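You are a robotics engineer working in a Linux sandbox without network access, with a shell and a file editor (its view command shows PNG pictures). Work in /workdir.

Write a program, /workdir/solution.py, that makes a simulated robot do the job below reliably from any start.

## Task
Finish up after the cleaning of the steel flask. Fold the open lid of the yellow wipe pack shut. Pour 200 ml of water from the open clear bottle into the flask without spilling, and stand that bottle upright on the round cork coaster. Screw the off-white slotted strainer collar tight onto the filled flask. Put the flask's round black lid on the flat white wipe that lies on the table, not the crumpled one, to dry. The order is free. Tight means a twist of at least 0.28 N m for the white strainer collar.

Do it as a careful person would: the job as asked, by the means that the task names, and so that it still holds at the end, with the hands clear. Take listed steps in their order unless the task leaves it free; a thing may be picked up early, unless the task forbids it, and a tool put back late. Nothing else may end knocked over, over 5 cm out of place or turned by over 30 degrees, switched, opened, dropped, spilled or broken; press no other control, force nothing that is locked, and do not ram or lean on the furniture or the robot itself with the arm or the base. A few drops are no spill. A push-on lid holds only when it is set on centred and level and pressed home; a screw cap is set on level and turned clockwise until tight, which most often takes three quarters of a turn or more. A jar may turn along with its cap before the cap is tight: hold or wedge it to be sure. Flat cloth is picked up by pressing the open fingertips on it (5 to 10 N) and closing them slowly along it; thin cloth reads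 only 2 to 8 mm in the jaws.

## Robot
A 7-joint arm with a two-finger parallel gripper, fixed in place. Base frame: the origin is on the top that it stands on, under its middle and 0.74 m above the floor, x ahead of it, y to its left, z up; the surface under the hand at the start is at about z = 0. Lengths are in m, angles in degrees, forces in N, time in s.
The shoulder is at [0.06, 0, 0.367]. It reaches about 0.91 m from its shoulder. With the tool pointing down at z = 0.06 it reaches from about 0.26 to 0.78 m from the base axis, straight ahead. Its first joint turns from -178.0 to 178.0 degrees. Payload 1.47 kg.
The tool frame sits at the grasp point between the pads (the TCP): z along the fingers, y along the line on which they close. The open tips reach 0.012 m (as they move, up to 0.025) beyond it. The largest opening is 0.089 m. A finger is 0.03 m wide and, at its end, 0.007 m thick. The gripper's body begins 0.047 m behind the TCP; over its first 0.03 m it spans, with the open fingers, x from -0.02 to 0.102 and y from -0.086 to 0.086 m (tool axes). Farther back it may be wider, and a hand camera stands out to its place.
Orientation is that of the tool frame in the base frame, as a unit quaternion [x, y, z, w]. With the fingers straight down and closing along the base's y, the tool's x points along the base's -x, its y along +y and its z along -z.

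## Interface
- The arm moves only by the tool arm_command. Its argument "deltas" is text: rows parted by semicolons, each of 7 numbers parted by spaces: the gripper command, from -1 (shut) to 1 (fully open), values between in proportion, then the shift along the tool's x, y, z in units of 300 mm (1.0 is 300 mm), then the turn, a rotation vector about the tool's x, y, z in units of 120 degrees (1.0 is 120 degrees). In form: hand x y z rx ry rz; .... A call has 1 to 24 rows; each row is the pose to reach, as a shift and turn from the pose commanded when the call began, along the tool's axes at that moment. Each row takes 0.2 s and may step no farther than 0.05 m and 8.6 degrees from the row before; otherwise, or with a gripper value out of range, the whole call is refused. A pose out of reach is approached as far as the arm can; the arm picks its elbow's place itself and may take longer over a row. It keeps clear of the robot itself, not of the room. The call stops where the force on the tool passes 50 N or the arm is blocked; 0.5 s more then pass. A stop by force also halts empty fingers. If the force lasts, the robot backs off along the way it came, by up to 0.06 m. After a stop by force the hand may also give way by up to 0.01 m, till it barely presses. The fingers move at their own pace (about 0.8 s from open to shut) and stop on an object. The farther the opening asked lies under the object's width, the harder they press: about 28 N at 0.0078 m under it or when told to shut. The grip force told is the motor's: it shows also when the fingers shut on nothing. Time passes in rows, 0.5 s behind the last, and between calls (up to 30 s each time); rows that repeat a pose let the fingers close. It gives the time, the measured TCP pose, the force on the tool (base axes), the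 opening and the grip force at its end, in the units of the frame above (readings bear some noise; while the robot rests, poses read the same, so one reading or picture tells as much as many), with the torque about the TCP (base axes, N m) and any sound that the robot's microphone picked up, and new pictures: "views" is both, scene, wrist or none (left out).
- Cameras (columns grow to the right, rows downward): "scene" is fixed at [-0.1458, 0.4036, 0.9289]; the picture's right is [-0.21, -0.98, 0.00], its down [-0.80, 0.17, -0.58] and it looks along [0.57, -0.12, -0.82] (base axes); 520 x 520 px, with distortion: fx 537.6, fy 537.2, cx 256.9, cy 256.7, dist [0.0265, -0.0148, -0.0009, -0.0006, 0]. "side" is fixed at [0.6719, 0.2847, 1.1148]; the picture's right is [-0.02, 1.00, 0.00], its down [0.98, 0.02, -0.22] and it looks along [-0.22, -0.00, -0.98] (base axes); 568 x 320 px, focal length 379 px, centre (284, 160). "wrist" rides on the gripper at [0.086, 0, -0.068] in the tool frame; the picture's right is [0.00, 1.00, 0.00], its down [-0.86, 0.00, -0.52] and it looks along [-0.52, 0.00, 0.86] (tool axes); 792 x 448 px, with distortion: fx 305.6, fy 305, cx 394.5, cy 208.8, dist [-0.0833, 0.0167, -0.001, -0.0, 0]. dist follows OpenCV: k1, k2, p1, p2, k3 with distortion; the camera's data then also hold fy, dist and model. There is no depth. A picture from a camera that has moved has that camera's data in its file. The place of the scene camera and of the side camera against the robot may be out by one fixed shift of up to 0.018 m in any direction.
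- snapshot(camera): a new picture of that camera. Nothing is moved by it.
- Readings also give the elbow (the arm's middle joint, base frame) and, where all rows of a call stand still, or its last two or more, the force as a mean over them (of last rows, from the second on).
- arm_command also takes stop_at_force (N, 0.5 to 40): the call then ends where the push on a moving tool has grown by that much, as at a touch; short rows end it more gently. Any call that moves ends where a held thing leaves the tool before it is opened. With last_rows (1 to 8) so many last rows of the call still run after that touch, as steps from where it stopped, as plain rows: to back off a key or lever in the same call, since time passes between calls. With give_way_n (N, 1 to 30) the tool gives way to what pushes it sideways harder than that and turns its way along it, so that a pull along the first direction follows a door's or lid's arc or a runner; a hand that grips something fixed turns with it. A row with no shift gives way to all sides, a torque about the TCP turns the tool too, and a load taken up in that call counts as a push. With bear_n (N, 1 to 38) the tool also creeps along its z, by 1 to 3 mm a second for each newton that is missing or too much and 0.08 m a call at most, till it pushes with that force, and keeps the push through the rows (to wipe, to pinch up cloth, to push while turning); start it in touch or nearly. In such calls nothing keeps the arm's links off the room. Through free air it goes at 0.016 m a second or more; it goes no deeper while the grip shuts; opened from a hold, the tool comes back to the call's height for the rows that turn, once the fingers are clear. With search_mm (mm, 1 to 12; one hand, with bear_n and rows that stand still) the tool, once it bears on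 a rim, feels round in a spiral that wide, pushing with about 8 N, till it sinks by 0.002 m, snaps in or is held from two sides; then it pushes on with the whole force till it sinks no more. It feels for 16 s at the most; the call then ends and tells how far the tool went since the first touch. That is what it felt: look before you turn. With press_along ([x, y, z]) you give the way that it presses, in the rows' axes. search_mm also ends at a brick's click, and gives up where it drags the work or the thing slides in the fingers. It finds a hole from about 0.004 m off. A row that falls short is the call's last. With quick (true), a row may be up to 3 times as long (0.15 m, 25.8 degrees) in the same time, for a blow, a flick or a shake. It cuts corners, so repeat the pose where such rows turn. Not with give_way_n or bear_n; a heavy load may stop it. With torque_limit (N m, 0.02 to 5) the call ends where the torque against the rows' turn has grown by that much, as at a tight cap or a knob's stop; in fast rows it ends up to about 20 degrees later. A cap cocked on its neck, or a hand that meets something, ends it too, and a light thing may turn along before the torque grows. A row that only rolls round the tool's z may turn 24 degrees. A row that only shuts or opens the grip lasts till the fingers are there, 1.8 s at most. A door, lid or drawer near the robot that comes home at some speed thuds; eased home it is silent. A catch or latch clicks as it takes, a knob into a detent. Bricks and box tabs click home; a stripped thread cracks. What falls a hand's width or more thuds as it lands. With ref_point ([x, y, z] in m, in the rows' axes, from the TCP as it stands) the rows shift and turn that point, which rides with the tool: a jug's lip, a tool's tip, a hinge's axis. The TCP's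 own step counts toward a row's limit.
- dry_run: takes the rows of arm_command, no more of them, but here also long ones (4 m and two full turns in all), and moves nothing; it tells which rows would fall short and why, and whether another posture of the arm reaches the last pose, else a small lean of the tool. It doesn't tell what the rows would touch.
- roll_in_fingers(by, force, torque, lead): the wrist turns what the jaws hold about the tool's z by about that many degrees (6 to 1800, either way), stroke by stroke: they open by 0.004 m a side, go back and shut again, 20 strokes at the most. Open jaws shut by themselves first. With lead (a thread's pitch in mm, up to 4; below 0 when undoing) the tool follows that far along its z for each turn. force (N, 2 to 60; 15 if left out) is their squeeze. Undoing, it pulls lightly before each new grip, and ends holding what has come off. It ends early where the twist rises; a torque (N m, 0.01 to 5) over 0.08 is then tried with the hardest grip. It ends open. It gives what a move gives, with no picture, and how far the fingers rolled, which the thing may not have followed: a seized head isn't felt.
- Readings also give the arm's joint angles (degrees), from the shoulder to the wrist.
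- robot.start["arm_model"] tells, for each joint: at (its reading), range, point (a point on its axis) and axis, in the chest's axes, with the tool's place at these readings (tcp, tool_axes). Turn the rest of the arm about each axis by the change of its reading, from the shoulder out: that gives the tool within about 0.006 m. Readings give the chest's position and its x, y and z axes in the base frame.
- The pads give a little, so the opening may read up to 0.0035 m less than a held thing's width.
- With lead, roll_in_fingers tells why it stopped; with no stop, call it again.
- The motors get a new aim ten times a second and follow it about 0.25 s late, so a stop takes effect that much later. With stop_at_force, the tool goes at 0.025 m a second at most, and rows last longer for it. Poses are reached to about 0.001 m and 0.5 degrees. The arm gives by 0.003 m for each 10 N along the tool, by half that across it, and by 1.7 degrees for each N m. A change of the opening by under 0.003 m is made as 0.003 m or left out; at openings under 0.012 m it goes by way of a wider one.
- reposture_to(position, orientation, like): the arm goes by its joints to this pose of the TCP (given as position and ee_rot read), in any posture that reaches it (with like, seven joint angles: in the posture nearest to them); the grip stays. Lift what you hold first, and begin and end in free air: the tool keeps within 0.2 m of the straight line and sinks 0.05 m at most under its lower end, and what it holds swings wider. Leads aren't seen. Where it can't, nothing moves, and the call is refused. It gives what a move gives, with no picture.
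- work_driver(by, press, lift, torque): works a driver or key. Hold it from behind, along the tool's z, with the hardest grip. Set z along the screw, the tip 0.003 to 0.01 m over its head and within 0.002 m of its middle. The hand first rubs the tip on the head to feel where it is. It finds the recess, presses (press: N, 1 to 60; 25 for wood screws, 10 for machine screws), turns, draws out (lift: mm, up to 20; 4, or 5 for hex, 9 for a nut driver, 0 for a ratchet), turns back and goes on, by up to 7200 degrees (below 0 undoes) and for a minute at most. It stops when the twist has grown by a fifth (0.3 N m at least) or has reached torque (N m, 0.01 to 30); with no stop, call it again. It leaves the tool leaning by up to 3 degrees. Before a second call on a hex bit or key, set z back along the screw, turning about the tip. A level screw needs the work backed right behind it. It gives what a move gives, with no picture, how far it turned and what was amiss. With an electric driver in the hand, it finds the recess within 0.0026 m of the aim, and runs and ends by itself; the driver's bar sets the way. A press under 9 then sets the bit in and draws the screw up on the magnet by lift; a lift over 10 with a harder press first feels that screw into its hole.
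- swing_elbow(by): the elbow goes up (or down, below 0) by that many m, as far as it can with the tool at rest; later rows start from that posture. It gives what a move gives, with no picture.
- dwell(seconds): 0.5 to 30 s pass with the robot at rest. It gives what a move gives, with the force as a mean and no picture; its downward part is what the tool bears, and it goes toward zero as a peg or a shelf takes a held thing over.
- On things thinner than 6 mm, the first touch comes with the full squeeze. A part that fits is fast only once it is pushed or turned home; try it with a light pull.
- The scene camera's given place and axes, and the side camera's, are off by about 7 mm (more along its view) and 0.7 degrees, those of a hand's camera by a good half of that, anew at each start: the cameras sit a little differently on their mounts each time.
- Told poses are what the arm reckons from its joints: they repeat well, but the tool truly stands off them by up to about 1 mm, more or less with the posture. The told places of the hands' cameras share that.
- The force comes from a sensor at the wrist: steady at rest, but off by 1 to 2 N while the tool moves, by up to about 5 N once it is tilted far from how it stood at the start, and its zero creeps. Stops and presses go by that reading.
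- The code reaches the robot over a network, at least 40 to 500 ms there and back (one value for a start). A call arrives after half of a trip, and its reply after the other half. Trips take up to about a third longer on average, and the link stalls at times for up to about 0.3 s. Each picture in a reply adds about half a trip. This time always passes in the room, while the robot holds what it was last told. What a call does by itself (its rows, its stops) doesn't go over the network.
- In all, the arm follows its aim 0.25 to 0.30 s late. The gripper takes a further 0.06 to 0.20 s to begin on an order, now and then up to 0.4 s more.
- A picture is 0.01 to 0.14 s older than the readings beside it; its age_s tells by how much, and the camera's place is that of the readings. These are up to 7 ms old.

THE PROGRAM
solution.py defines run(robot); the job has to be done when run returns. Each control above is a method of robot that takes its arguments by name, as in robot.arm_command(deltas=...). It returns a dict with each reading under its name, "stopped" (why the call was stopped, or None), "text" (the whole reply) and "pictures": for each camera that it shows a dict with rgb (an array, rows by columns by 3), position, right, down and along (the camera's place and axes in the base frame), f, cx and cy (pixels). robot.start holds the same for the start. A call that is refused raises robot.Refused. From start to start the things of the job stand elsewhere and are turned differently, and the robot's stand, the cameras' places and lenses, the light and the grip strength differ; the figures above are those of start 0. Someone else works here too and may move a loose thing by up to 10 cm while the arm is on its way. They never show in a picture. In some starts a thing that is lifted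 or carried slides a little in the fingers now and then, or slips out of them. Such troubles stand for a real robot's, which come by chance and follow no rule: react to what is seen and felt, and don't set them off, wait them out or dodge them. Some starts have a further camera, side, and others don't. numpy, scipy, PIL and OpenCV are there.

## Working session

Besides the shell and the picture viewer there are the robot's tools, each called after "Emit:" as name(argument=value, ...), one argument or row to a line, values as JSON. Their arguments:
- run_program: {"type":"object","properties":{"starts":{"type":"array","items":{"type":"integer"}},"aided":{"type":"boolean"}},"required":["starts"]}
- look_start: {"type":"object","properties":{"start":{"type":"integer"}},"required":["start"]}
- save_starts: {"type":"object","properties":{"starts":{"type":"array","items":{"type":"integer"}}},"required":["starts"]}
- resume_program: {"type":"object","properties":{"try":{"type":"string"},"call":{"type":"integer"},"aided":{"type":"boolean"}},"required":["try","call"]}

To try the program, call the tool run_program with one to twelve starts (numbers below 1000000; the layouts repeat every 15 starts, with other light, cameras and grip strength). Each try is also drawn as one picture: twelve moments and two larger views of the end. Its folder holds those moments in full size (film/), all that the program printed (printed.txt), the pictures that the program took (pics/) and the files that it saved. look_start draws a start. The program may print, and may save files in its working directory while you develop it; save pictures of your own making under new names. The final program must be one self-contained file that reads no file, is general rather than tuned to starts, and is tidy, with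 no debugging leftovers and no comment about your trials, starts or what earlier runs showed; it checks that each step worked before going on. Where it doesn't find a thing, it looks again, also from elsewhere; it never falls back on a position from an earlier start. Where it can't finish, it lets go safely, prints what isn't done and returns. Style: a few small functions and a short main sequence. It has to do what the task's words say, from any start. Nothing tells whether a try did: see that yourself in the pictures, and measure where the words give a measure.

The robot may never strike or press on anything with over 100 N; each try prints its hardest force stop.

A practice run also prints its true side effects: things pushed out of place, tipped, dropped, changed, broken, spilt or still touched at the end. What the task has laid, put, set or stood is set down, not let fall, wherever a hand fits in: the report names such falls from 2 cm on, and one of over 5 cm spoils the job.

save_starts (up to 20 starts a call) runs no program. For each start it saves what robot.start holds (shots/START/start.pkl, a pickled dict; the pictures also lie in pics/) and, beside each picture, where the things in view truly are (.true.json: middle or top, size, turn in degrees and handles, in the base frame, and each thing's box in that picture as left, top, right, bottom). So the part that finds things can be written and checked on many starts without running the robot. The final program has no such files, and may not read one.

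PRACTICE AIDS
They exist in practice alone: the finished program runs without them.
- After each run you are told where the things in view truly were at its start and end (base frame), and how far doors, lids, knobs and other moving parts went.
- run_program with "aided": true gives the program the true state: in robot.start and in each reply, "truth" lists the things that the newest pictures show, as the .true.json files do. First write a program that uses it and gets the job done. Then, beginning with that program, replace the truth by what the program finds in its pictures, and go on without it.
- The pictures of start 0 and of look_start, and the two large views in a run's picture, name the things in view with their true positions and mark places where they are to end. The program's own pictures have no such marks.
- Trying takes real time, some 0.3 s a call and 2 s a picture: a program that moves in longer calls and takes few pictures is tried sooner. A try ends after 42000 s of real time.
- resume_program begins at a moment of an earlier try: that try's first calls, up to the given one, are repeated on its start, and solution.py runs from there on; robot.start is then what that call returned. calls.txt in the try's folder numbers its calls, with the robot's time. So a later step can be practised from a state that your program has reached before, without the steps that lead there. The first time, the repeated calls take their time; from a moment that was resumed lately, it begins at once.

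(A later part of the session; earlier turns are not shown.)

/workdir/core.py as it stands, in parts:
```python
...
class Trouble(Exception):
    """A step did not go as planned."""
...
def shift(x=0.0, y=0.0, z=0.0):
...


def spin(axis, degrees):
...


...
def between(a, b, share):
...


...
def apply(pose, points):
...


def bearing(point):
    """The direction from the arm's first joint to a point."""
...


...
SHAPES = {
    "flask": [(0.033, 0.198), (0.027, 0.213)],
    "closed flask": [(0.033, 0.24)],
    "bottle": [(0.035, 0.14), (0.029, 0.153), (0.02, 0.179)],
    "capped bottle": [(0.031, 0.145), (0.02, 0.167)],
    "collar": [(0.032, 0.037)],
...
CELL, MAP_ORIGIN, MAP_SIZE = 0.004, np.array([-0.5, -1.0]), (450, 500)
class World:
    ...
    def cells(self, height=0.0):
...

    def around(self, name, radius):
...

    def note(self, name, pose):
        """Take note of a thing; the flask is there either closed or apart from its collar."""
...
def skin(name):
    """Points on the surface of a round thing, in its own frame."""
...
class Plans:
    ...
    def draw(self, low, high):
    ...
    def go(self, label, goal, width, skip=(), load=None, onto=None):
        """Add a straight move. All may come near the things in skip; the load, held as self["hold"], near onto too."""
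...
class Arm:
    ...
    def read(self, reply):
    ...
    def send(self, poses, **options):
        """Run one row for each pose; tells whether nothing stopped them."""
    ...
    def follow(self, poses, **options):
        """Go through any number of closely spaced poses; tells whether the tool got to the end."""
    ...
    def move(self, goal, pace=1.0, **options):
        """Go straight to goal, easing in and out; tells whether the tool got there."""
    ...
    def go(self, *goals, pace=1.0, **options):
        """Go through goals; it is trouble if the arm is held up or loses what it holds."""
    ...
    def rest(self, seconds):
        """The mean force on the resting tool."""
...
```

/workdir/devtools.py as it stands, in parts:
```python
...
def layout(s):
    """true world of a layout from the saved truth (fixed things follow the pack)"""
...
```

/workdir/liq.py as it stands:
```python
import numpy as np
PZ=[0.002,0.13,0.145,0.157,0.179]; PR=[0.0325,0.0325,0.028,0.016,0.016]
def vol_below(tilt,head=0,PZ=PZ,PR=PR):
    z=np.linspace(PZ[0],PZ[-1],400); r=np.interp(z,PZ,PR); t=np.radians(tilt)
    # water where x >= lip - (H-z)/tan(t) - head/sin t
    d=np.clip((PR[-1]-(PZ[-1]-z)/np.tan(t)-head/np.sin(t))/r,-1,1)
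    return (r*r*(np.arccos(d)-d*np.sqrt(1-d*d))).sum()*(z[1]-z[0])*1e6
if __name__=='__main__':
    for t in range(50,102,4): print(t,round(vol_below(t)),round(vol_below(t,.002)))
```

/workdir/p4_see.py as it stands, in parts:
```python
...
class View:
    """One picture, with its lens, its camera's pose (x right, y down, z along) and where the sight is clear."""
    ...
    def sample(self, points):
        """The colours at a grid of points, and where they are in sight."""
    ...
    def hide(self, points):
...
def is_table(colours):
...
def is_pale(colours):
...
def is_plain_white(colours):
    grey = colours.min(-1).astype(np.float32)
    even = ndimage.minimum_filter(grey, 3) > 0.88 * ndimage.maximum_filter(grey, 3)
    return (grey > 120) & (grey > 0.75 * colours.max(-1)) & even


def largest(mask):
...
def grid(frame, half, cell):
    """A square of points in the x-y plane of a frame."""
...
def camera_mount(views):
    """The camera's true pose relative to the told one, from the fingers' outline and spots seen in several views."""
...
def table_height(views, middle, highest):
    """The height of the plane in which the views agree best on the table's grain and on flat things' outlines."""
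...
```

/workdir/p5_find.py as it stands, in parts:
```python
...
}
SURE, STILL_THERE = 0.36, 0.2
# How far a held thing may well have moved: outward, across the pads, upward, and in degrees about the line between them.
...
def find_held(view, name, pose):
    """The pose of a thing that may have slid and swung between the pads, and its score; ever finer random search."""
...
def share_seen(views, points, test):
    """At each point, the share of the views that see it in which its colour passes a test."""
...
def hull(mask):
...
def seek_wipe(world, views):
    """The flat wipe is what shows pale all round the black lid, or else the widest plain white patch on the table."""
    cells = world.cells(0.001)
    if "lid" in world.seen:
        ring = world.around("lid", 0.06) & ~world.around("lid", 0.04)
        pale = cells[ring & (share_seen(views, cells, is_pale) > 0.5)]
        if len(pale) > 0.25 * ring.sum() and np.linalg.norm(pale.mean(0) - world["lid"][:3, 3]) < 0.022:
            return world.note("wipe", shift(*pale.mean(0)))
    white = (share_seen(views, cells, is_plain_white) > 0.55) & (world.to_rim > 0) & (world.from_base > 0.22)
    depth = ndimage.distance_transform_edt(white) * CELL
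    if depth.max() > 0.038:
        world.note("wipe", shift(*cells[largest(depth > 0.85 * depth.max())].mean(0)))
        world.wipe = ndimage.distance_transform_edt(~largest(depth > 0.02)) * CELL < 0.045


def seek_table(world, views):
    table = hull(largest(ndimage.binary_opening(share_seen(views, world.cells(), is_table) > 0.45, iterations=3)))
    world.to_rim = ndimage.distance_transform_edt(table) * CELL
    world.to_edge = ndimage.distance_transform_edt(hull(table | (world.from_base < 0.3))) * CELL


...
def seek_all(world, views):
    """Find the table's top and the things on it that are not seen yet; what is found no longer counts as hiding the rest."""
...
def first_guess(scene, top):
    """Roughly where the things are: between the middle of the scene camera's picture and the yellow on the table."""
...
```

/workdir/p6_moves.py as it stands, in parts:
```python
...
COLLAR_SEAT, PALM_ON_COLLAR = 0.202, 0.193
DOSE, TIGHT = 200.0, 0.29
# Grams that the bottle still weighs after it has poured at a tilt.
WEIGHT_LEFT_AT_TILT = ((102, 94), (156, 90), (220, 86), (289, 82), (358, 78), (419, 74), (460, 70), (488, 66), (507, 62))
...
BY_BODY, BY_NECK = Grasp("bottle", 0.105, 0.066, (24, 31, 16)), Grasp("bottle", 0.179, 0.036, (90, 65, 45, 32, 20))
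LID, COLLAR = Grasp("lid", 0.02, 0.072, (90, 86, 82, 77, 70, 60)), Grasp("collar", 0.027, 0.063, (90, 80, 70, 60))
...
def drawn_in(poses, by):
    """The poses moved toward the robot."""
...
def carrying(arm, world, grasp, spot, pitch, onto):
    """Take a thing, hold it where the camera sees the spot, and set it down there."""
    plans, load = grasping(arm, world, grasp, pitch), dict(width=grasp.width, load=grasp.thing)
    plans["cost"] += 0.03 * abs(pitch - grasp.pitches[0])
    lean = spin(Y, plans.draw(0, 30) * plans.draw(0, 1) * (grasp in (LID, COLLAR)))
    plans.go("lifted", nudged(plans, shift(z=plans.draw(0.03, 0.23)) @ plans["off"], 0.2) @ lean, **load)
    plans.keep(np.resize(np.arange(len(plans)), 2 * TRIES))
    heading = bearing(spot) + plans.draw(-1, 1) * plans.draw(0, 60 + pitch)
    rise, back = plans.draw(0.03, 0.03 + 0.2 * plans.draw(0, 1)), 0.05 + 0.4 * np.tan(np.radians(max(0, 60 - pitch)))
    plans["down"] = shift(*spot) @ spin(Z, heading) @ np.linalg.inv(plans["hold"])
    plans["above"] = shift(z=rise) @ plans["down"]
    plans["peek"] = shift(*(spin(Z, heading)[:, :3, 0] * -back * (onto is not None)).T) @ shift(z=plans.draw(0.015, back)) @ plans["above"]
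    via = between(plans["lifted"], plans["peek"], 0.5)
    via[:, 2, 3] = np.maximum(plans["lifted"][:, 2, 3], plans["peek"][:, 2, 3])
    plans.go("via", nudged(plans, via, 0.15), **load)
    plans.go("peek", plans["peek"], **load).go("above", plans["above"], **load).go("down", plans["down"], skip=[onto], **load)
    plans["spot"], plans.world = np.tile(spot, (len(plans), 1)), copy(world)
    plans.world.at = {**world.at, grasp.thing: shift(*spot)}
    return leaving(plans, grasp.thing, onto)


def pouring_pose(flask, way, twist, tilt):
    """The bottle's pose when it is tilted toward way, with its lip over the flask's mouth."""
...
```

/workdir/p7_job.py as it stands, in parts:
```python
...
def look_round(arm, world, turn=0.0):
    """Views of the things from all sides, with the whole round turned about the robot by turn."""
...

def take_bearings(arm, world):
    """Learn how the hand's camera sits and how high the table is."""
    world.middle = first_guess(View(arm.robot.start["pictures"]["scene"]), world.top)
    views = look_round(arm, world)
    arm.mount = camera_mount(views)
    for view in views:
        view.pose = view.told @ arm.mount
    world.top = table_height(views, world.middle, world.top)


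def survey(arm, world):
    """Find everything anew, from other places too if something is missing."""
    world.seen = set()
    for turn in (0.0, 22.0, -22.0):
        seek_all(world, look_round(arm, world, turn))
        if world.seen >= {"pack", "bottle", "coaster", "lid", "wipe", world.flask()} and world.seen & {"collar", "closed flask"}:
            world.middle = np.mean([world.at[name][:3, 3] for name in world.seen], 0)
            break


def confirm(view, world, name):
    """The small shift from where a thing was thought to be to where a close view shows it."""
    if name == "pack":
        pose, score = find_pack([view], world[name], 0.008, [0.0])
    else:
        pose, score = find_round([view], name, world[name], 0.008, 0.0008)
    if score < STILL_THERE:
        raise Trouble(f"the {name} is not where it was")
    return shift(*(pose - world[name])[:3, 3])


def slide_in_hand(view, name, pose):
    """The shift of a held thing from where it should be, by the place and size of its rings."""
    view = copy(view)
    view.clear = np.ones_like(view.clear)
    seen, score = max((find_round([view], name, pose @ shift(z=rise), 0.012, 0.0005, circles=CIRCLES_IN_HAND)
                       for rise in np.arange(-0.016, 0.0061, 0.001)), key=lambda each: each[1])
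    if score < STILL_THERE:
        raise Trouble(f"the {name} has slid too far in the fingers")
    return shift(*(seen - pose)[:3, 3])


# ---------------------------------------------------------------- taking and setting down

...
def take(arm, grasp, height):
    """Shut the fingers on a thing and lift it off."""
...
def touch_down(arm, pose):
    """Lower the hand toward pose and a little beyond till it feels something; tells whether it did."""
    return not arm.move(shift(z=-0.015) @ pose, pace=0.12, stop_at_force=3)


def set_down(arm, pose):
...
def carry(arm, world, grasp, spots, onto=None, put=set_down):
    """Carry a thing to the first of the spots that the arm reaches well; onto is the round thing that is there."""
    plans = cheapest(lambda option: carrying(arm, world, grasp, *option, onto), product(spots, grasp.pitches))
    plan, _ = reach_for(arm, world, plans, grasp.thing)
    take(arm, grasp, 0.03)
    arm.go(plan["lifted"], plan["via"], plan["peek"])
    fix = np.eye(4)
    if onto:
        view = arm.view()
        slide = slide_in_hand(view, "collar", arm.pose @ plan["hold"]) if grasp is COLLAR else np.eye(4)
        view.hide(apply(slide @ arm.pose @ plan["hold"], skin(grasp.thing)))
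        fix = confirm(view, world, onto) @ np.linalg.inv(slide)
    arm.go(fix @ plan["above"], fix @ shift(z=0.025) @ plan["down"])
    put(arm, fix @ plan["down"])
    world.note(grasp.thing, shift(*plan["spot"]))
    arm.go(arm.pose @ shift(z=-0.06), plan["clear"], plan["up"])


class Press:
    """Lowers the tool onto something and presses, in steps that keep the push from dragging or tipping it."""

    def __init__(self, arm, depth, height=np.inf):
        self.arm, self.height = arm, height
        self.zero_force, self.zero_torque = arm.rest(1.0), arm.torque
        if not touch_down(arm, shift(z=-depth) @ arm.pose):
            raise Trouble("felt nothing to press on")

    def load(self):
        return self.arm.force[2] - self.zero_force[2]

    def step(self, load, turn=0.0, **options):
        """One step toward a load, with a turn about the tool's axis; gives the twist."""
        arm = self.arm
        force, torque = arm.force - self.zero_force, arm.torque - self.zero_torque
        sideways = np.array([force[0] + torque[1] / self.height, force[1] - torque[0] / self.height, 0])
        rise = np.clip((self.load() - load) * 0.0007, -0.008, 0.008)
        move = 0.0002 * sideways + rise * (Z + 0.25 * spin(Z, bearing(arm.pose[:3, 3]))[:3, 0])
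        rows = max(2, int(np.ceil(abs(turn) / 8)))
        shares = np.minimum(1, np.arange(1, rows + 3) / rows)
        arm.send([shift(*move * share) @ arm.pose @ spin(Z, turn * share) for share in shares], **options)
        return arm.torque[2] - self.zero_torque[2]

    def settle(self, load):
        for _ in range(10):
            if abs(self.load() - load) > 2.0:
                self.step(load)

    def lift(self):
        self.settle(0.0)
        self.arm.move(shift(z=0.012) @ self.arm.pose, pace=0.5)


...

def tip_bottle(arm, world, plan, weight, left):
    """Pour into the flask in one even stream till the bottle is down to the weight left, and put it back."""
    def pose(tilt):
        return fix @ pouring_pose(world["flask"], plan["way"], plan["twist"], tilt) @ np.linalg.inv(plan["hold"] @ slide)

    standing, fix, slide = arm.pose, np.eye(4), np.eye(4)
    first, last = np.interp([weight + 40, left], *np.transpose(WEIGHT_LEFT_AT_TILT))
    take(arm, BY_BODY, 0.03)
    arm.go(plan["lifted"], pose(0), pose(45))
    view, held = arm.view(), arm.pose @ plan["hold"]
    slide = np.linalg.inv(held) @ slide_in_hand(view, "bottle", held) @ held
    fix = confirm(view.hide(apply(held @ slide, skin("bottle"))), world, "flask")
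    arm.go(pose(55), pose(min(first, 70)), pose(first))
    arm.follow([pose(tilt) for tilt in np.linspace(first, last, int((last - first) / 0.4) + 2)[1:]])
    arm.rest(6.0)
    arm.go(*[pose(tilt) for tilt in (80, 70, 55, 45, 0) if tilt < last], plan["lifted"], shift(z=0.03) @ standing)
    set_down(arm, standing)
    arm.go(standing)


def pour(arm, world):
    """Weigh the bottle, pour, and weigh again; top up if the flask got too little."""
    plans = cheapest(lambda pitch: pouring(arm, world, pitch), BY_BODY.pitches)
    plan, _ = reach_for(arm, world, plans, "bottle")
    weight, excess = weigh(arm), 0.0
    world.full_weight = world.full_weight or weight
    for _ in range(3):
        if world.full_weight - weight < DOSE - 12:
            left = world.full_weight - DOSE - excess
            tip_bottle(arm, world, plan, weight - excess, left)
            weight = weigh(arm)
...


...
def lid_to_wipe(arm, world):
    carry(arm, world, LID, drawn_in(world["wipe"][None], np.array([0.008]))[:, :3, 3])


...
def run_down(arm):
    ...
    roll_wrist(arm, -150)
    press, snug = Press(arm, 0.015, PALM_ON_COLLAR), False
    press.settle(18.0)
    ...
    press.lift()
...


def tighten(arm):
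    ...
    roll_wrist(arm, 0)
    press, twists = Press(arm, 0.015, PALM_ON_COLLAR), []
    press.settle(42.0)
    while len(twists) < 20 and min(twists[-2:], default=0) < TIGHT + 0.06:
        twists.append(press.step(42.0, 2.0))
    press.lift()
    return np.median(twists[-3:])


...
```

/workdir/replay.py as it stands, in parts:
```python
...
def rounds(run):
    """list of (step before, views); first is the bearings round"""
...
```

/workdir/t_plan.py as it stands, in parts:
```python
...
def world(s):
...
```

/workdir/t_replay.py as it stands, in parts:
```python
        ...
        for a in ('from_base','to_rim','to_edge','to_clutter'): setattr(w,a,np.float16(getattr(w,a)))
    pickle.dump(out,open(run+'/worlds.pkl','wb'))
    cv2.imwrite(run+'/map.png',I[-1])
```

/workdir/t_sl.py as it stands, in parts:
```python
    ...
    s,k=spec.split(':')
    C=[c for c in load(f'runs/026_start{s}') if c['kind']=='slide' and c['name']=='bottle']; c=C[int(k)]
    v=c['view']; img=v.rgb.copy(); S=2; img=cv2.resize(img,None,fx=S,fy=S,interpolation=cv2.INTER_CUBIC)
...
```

```bash
cd /workdir && cat > t_table.py <<'E'
from replay import *
import sys
I=[]
for s,k in ((48,4),(48,6),(47,1),(51,1),(53,5),(55,1),(49,1),(54,2)):
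    run=f'runs/026_start{s}'; W=pickle.load(open(run+'/worlds.pkl','rb'))[k][1]; V=list(rounds(run))[k][1]()
    for v in V:
        for n in W.seen&set(SHAPES): v.hide(apply(W.at[n],skin(n)))
    S=[v.sample(W.cells()) for v in V]; n=sum(x for _,x in S); t=sum(is_table(c)*x for c,x in S)
    im=np.stack([0*t,t*42,(n-t)*42],-1).astype(np.uint8)
    for thr,col in ((.6,(255,255,255)),):
        h=hull(largest(ndimage.binary_opening(t/np.maximum(n,1)>thr,iterations=3))); im[h&~ndimage.binary_erosion(h)]=col
    im=np.ascontiguousarray(im[::-1,::-1][:400,20:420] if s not in(47,54) else im[::-1,::-1][:400,80:480]); cv2.putText(im,f'{s}:{k}',(10,30),0,1,(255,255,0),2); I.append(im)
cv2.imwrite('v/m.png',np.vstack([np.hstack(I[k:k+4]) for k in (0,4)]))
E
python3 t_table.py
```

```text
(no output)
```

View /workdir/v/m.png

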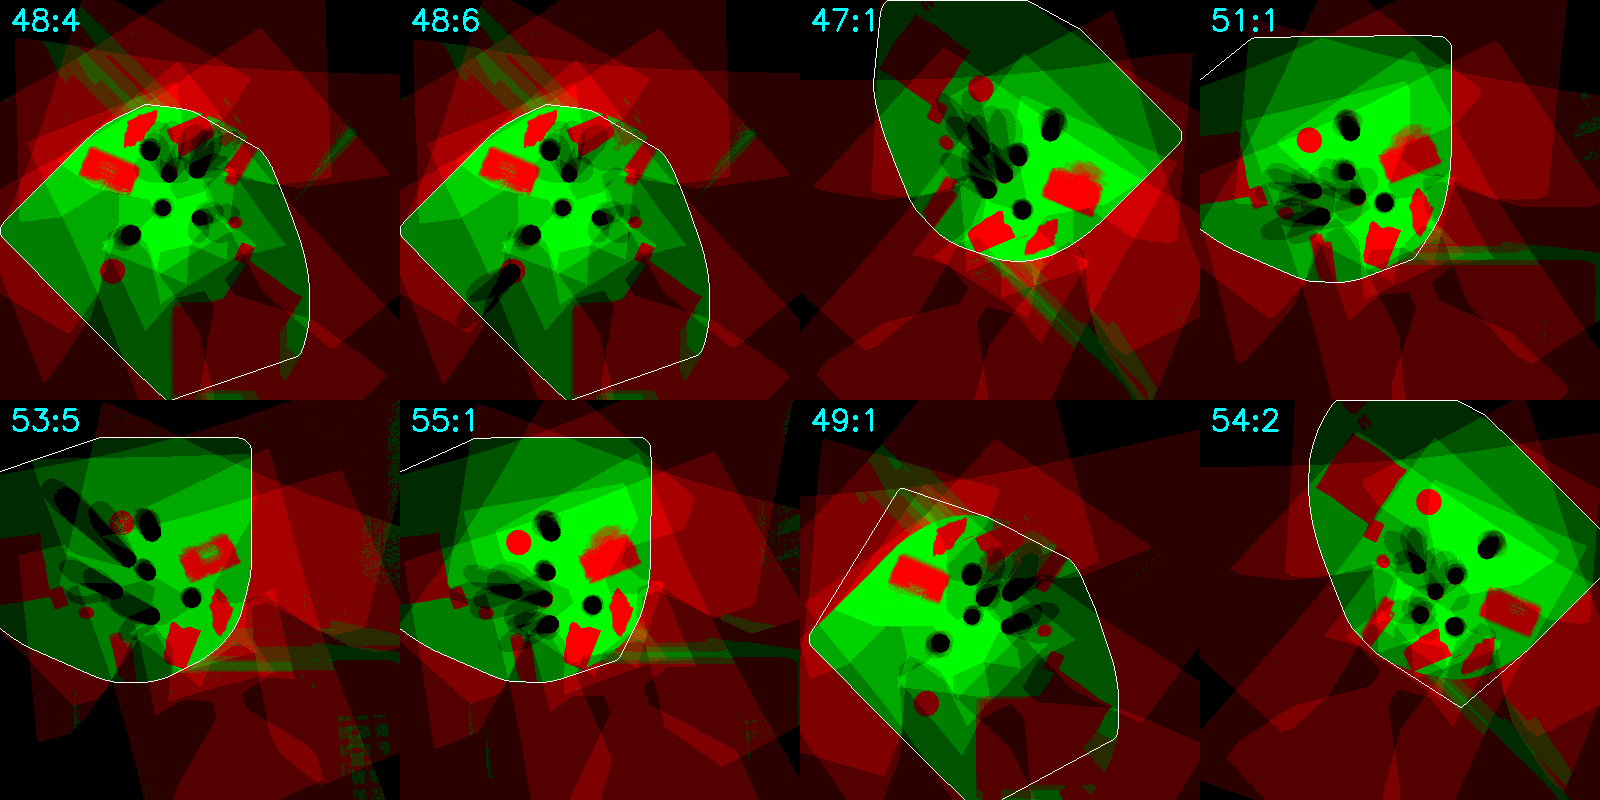

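```bash
cd /workdir && sed -i 's/is_table) > 0.45, iterations=3/is_table) > 0.6, iterations=3/' p5_find.py && cat > t_wipe.py <<'E'
from replay import *
import sys
I=[]
for s,k in ((48,6),(48,9),(48,12),(47,1),(47,2),(47,5),(54,4),(46,3),(49,4),(50,4),(60,4),(51,4)):
    run=f'runs/026_start{s}'; W=pickle.load(open(run+'/worlds.pkl','rb'))[k][1]; V=list(rounds(run))[k][1](); T=layout(s)
    for v in V:
        for n in W.seen&set(SHAPES)-{'lid'}: v.hide(apply(W.at[n],skin(n)))
    G=grid(T.at['wipe'],.12,.001); S=[v.sample(G) for v in V]; n=sum(x for _,x in S); im=(sum(c*x[...,None] for c,x in S)/np.maximum(n,1)[...,None]).astype(np.uint8)
    G4=grid(T.at['wipe'],.12,.004); w=share_seen(V,G4,is_plain_white); m=cv2.resize(np.uint8(w>.55),(244,244),interpolation=0)[2:-1,2:-1]>0
    im[m&~ndimage.binary_erosion(m)]=(0,255,0); im=np.ascontiguousarray(im)
    if 'wipe' in W.seen: d=(W.at['wipe']-T.at['wipe'])[:2,3]*1e3+120; cv2.circle(im,(int(d[1]),int(d[0])),36,(255,0,255),1)
    cv2.circle(im,(120,120),2,(0,0,255),-1)
    im=cv2.resize(im,(380,380)); cv2.putText(im,f'{s}:{k}',(10,30),0,1,(255,255,0),2); I.append(im[...,::-1])
cv2.imwrite('v/m.png',np.vstack([np.hstack(I[k:k+4]) for k in (0,4,8)]))
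E
python3 t_wipe.py
```

```text
(no output)
```

View /workdir/v/m.png

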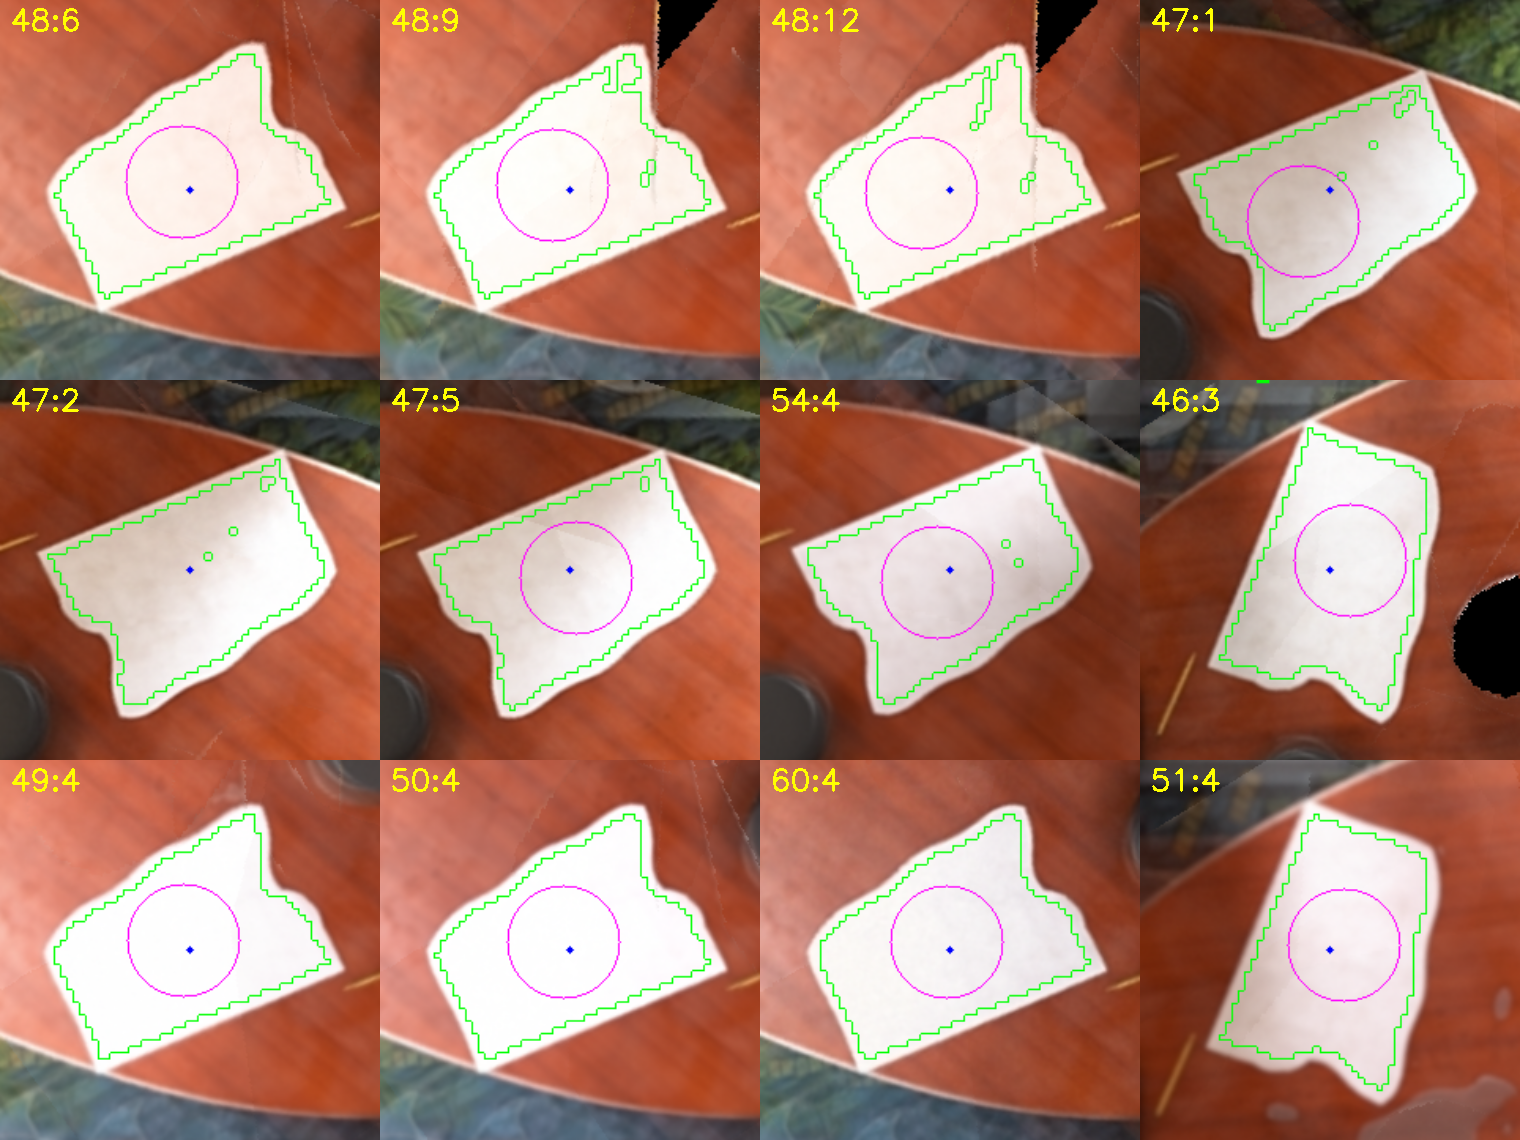

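```bash
cd /workdir && python3 - <<'E'
s=open('p5_find.py').read()
old=s[s.index("    white = (share_seen(views, cells, is_plain_white)"):s.index("def seek_table")]
new='''    white = cv2.medianBlur(share_seen(views, cells, is_plain_white), 5) > 0.55
    depth = ndimage.distance_transform_edt(white & (world.to_rim > 0) & (world.from_base > 0.22)) * CELL
    if depth.max() > 0.036:
        patches, _ = ndimage.label(depth > 0.016)
        core = patches == patches.flat[depth.argmax()]
        world.note("wipe", shift(*cells[core].mean(0)))
        world.wipe = ndimage.distance_transform_edt(~core) * CELL < 0.04


'''
s=s.replace(old,new)
s=s.replace('''    world.to_edge = ndimage.distance_transform_edt(hull(table | (world.from_base < 0.3))) * CELL
''','''    open_air = table | (world.from_base < 0.3) | ("wipe" in world.at and world.around("wipe", 0.13))
    world.to_edge = ndimage.distance_transform_edt(hull(open_air)) * CELL
''')
open('p5_find.py','w').write(s)
s=open('p4_see.py').read()
s=s.replace("(grey > 120) & (grey > 0.75 * colours.max(-1)) & even","is_pale(colours) & even")
open('p4_see.py','w').write(s)
E
cat > t_wipe2.py <<'E'
from replay import *
import sys
for run in sys.argv[1:]:
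    s=int(run.split('start')[1]); T=layout(s); out=[]
    for (step,W),(_,vs) in list(zip(pickle.load(open(run+'/worlds.pkl','rb')),rounds(run)))[:6]:
        if 'black' in step: break
        V=vs(); W.from_base=np.float32(W.from_base)
        for v in V:
            for n in W.seen&set(SHAPES)-{'lid'}: v.hide(apply(W.at[n],skin(n)))
        seek_table(W,V); W.seen.discard('wipe'); seek_wipe(W,V)
        white = cv2.medianBlur(share_seen(V, W.cells(.001), is_plain_white), 5) > 0.55
        depth = ndimage.distance_transform_edt(white & (W.to_rim > 0) & (W.from_base > 0.22)) * CELL
        near=np.linalg.norm((W.cells()-T.at['wipe'][:3,3])[...,:2],axis=-1)<.09
        out.append('%.0f/%.0f %s'%(depth[near].max()*1e3,depth[~near].max()*1e3,tuple(((W.at['wipe']-T.at['wipe'])[:2,3]*1e3).round().astype(int).tolist()) if 'wipe' in W.seen else 'NONE'))
    print(s,*out,sep=' | ',flush=True)
E
(python3 t_wipe2.py runs/026_start{46,47,48,49,50,51} > v/a.txt 2>&1 & python3 t_wipe2.py runs/026_start{52,53,54,55,59,60} > v/b.txt 2>&1; wait); cat v/a.txt v/b.txt | cut -c1-190
```

```text
46 | 52/23 (0, 5) | 51/22 (1, 5) | 52/20 (0, 5) | 51/20 (0, 5) | 52/20 (0, 5)
47 | 51/20 (5, 5) | 51/22 (5, 5) | 51/17 (5, 4) | 51/16 (5, 4) | 51/17 (5, 4) | 51/16 (5, 5)
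48 | 48/13 (-2, -5) | 50/13 (-4, -2) | 41/16 (-7, 25) | 50/22 (-5, -3) | 48/13 (-5, -2) | 48/13 (-4, -1)
49 | 51/16 (-4, -3) | 51/14 (-5, -3) | 51/14 (-4, -3) | 51/13 (-4, -4) | 51/13 (-4, -3)
50 | 51/14 (-5, -1) | 51/14 (-5, -2) | 51/14 (-5, -2) | 51/14 (-5, -2) | 51/14 (-5, -2)
51 | 51/28 (1, 5) | 51/28 (1, 5) | 51/26 (1, 5) | 51/26 (1, 5) | 51/26 (1, 5)
52 | 50/24 (3, 2) | 50/22 (3, 2) | 51/20 (3, 2) | 50/24 (3, 2) | 50/30 (3, 2)
53 | 51/31 (0, 2) | 52/31 (0, 2) | 52/32 (0, 3) | 20/39 (441, -47) | 49/20 (0, 1) | 52/23 (0, 3)
54 | 51/20 (2, 2) | 51/22 (2, 1) | 51/18 (3, 1) | 51/20 (2, 2) | 51/31 (2, 2)
55 | 52/29 (0, 4) | 51/28 (0, 4) | 52/26 (0, 4) | 51/26 (0, 4) | 50/26 (0, 4)
59 | 50/16 (-3, -3) | 50/14 (-4, -1) | 50/16 (-4, -1) | 51/16 (-4, -2) | 51/16 (-4, -2)
60 | 51/13 (-4, -1) | 51/13 (-5, 0) | 51/14 (-4, -2) | 51/13 (-4, -2) | 51/13 (-4, -1)
```

```bash
cd /workdir && sed -i 's/if depth.max() > 0.036:/if depth.max() > 0.043:/' p5_find.py && python3 -c "
from liq import *
for t in (78,82,86,90,94,96,98,100,102,104): print(t,round(vol_below(t)),round(vol_below(t,.002)),round(vol_below(t,.001)))" && grep -h "touch" runs/026_start*/log.txt | awk '{print $3,$4,int($6)}' | sort | uniq -c | sort -k4 -n | tr '\n' ';'
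python3 - <<'E'
s=open('p7_job.py').read()
def rep(a,b):
    global s
    assert s.count(a)==1,a
    s=s.replace(a,b)
rep(s[s.index('def take_bearings'):s.index('def confirm')],'''def take_bearings(arm, world):
    """Learn how the hand's camera sits, how high the table is and where on it the things are."""
    views = look_round(arm, world)
    arm.mount = camera_mount(views)
    for view in views:
        view.pose = view.told @ arm.mount
    world.top, world.at, world.seen = table_height(views, world.middle, world.top), {}, set()
    seek_all(world, views)


def survey(arm, world):
    """Find everything anew, from other places too if something is missing."""
    world.seen = set()
    for turn in (0.0, 22.0, -22.0):
        seek_all(world, look_round(arm, world, turn))
        if world.seen >= {"pack", "bottle", "coaster", "lid", "wipe", world.flask()} and world.seen & {"collar", "closed flask"}:
            break


''')
rep(s[s.index('def slide_in_hand'):s.index('# ---------------------------------------------------------------- taking')],'''def look_in_hand(arm, name, hold):
    """How a thing that was taken as hold now sits in the tool's frame, and the view of what lies past it."""
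    view = arm.view()
    pose, score = find_held(view, name, arm.pose @ hold)
    if score < WELL_HELD:
        raise Trouble(f"the {name} has slid too far in the fingers")
    return np.linalg.inv(arm.pose) @ pose, view.hide(apply(pose, skin(name)))


''')
rep('''    return not arm.move(shift(z=-0.015) @ pose, pace=0.12, stop_at_force=3)
''','''    for _ in range(4):
        before = arm.pose[2, 3]
        arm.move(shift(z=-0.015) @ pose, pace=0.12, stop_at_force=3)
        if arm.reply["stopped"] and (arm.pose[2, 3] < pose[2, 3] + 0.005 or arm.pose[2, 3] > before - 0.001):
            return True
    return False
''')
rep('''    fix = np.eye(4)
    if onto:
        view = arm.view()
        slide = slide_in_hand(view, "collar", arm.pose @ plan["hold"]) if grasp is COLLAR else np.eye(4)
        view.hide(apply(slide @ arm.pose @ plan["hold"], skin(grasp.thing)))
        fix = confirm(view, world, onto) @ np.linalg.inv(slide)
    arm.go(fix @ plan["above"], fix @ shift(z=0.025) @ plan["down"])
    put(arm, fix @ plan["down"])
''','''    down = plan["down"]
    if grasp is COLLAR:
        hold, view = look_in_hand(arm, "collar", plan["hold"])
        down = confirm(view, world, onto) @ down @ plan["hold"] @ np.linalg.inv(hold)
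    elif onto:
        down = confirm(arm.view().hide(apply(arm.pose @ plan["hold"], skin(grasp.thing))), world, onto) @ down
    arm.go(shift(z=plan["rise"]) @ down, shift(z=0.025) @ down)
    put(arm, down)
''')
rep(s[s.index('class Press'):s.index('    def lift(self)')],'''class Press:
    """Lowers the tool onto something and presses, giving way so that the push neither drags nor tips it."""

    def __init__(self, arm, depth):
        self.arm = arm
        self.zero_force, self.zero_torque = arm.rest(1.0), arm.torque
        if not touch_down(arm, shift(z=-depth) @ arm.pose):
            raise Trouble("felt nothing to press on")

    def errors(self, load):
        """The push that is too much, the sideways force and the tipping torque."""
        force, torque = self.arm.force - self.zero_force, self.arm.torque - self.zero_torque
        return force[2] - load, force * (X + Y), torque * (X + Y)

    def step(self, load, turn=0.0, **options):
        """One step toward a load, with a turn about the tool's axis; gives the twist."""
        arm, (excess, sideways, tipping) = self.arm, self.errors(load)
        rise = np.clip(excess * 0.0007, -0.008, 0.008)
        goal = spin(tipping, 0.9) @ arm.pose @ spin(Z, turn)
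        goal[:3, 3] = arm.pose[:3, 3] + 0.00016 * sideways + rise * (Z + 0.25 * spin(Z, bearing(arm.pose[:3, 3]))[:3, 0])
        rows = max(2, int(np.ceil(abs(turn) / 8)))
        arm.send([between(arm.pose, goal, min(1, row / rows)) for row in range(1, rows + 3)], **options)
        return arm.torque[2] - self.zero_torque[2]

    def settle(self, load):
        for _ in range(10):
            if any(np.linalg.norm(error) > limit for error, limit in zip(self.errors(load), (2.0, 2.5, 0.3))):
                self.step(load)

''')
rep(s[s.index('def tip_bottle'):s.index('def pour(')],'''def tip_bottle(arm, world, plan, weight, left):
    """Pour into the flask in one even stream till the bottle is down to the weight left, and put it back."""
    def pose(tilt):
        return pouring_pose(flask, plan["way"], plan["twist"], tilt) @ np.linalg.inv(hold)

    standing, flask, hold = arm.pose, world["flask"], plan["hold"]
    first, last = np.interp([weight + 40, left], *np.transpose(WEIGHT_LEFT_AT_TILT))
    take(arm, BY_BODY, 0.03)
    arm.go(plan["lifted"], pose(0), pose(45))
    hold, view = look_in_hand(arm, "bottle", hold)
    flask = confirm(view, world, "flask") @ flask
    arm.go(pose(55), pose(min(first, 70)), pose(first))
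    hold, _ = look_in_hand(arm, "bottle", hold)
    arm.go(pose(first))
    arm.follow([pose(tilt) for tilt in np.linspace(first, last, int((last - first) / 0.4) + 2)[1:]])
    arm.rest(6.0)
    down = standing @ plan["hold"] @ np.linalg.inv(hold)
    arm.go(*[pose(tilt) for tilt in (80, 70, 55, 45, 0) if tilt < last], plan["lifted"], shift(z=0.03) @ down)
    set_down(arm, down)
    arm.go(standing)


''')
rep('''drawn_in(world["wipe"][None], np.array([0.008]))[:, :3, 3])''','''drawn_in(np.tile(world["wipe"], (3, 1, 1)), np.array([0.0, 0.008, 0.016]))[:, :3, 3])''')
rep("Press(arm, 0.015, PALM_ON_COLLAR), False","Press(arm, 0.015), False")
rep('''    press, twists = Press(arm, 0.015, PALM_ON_COLLAR), []
    press.settle(42.0)
    while len(twists) < 20 and min(twists[-2:], default=0) < TIGHT + 0.06:
        twists.append(press.step(42.0, 2.0))
    press.lift()
    return np.median(twists[-3:])
''','''    press, twists, held = Press(arm, 0.015), [0.0, 0.0], 0.0
    while len(twists) < 24 and held < TIGHT + 0.05:
        press.settle(42.0)
        twists.append(press.step(42.0, 2.0))
        held = max(held, np.mean(twists[-3:]))
    press.lift()
    return held
''')
rep('''    try:
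        take_bearings(arm, world)
''','''    world.middle = first_guess(View(robot.start["pictures"]["scene"]), world.top)
    try:
        for _ in range(2):
            take_bearings(arm, world)
''')
open('p7_job.py','w').write(s)
s=open('p6_moves.py').read()
rep('''    rise, back = plans.draw(0.03, 0.03 + 0.2 * plans.draw(0, 1)), 0.05''','''    plans["rise"], back = plans.draw(0.03, 0.03 + 0.2 * plans.draw(0, 1)), 0.05''')
rep('shift(z=rise) @ plans["down"]','shift(z=plans["rise"]) @ plans["down"]')
rep("DOSE, TIGHT = 200.0, 0.29","DOSE, TIGHT = 200.0, 0.3")
open('p6_moves.py','w').write(s)
s=open('p5_find.py').read()
rep("SURE, STILL_THERE = 0.36, 0.2","SURE, STILL_THERE, WELL_HELD = 0.36, 0.2, 0.28")
open('p5_find.py','w').write(s)
E
```

```text
78 297 317 307
82 228 248 238
86 159 178 169
90 95 112 103
94 41 55 48
96 23 33 27
98 13 20 16
100 7 12 10
102 4 7 6
104 2 4 3
      4 touch True -5;      4 touch True -4;      1 touch True -2;      3 touch True -1;    130 touch True 0;     19 touch True 1;     14 touch True 2;     14 touch True 3;      1 touch True 4;      1 touch True 5;      2 touch True 8;
```

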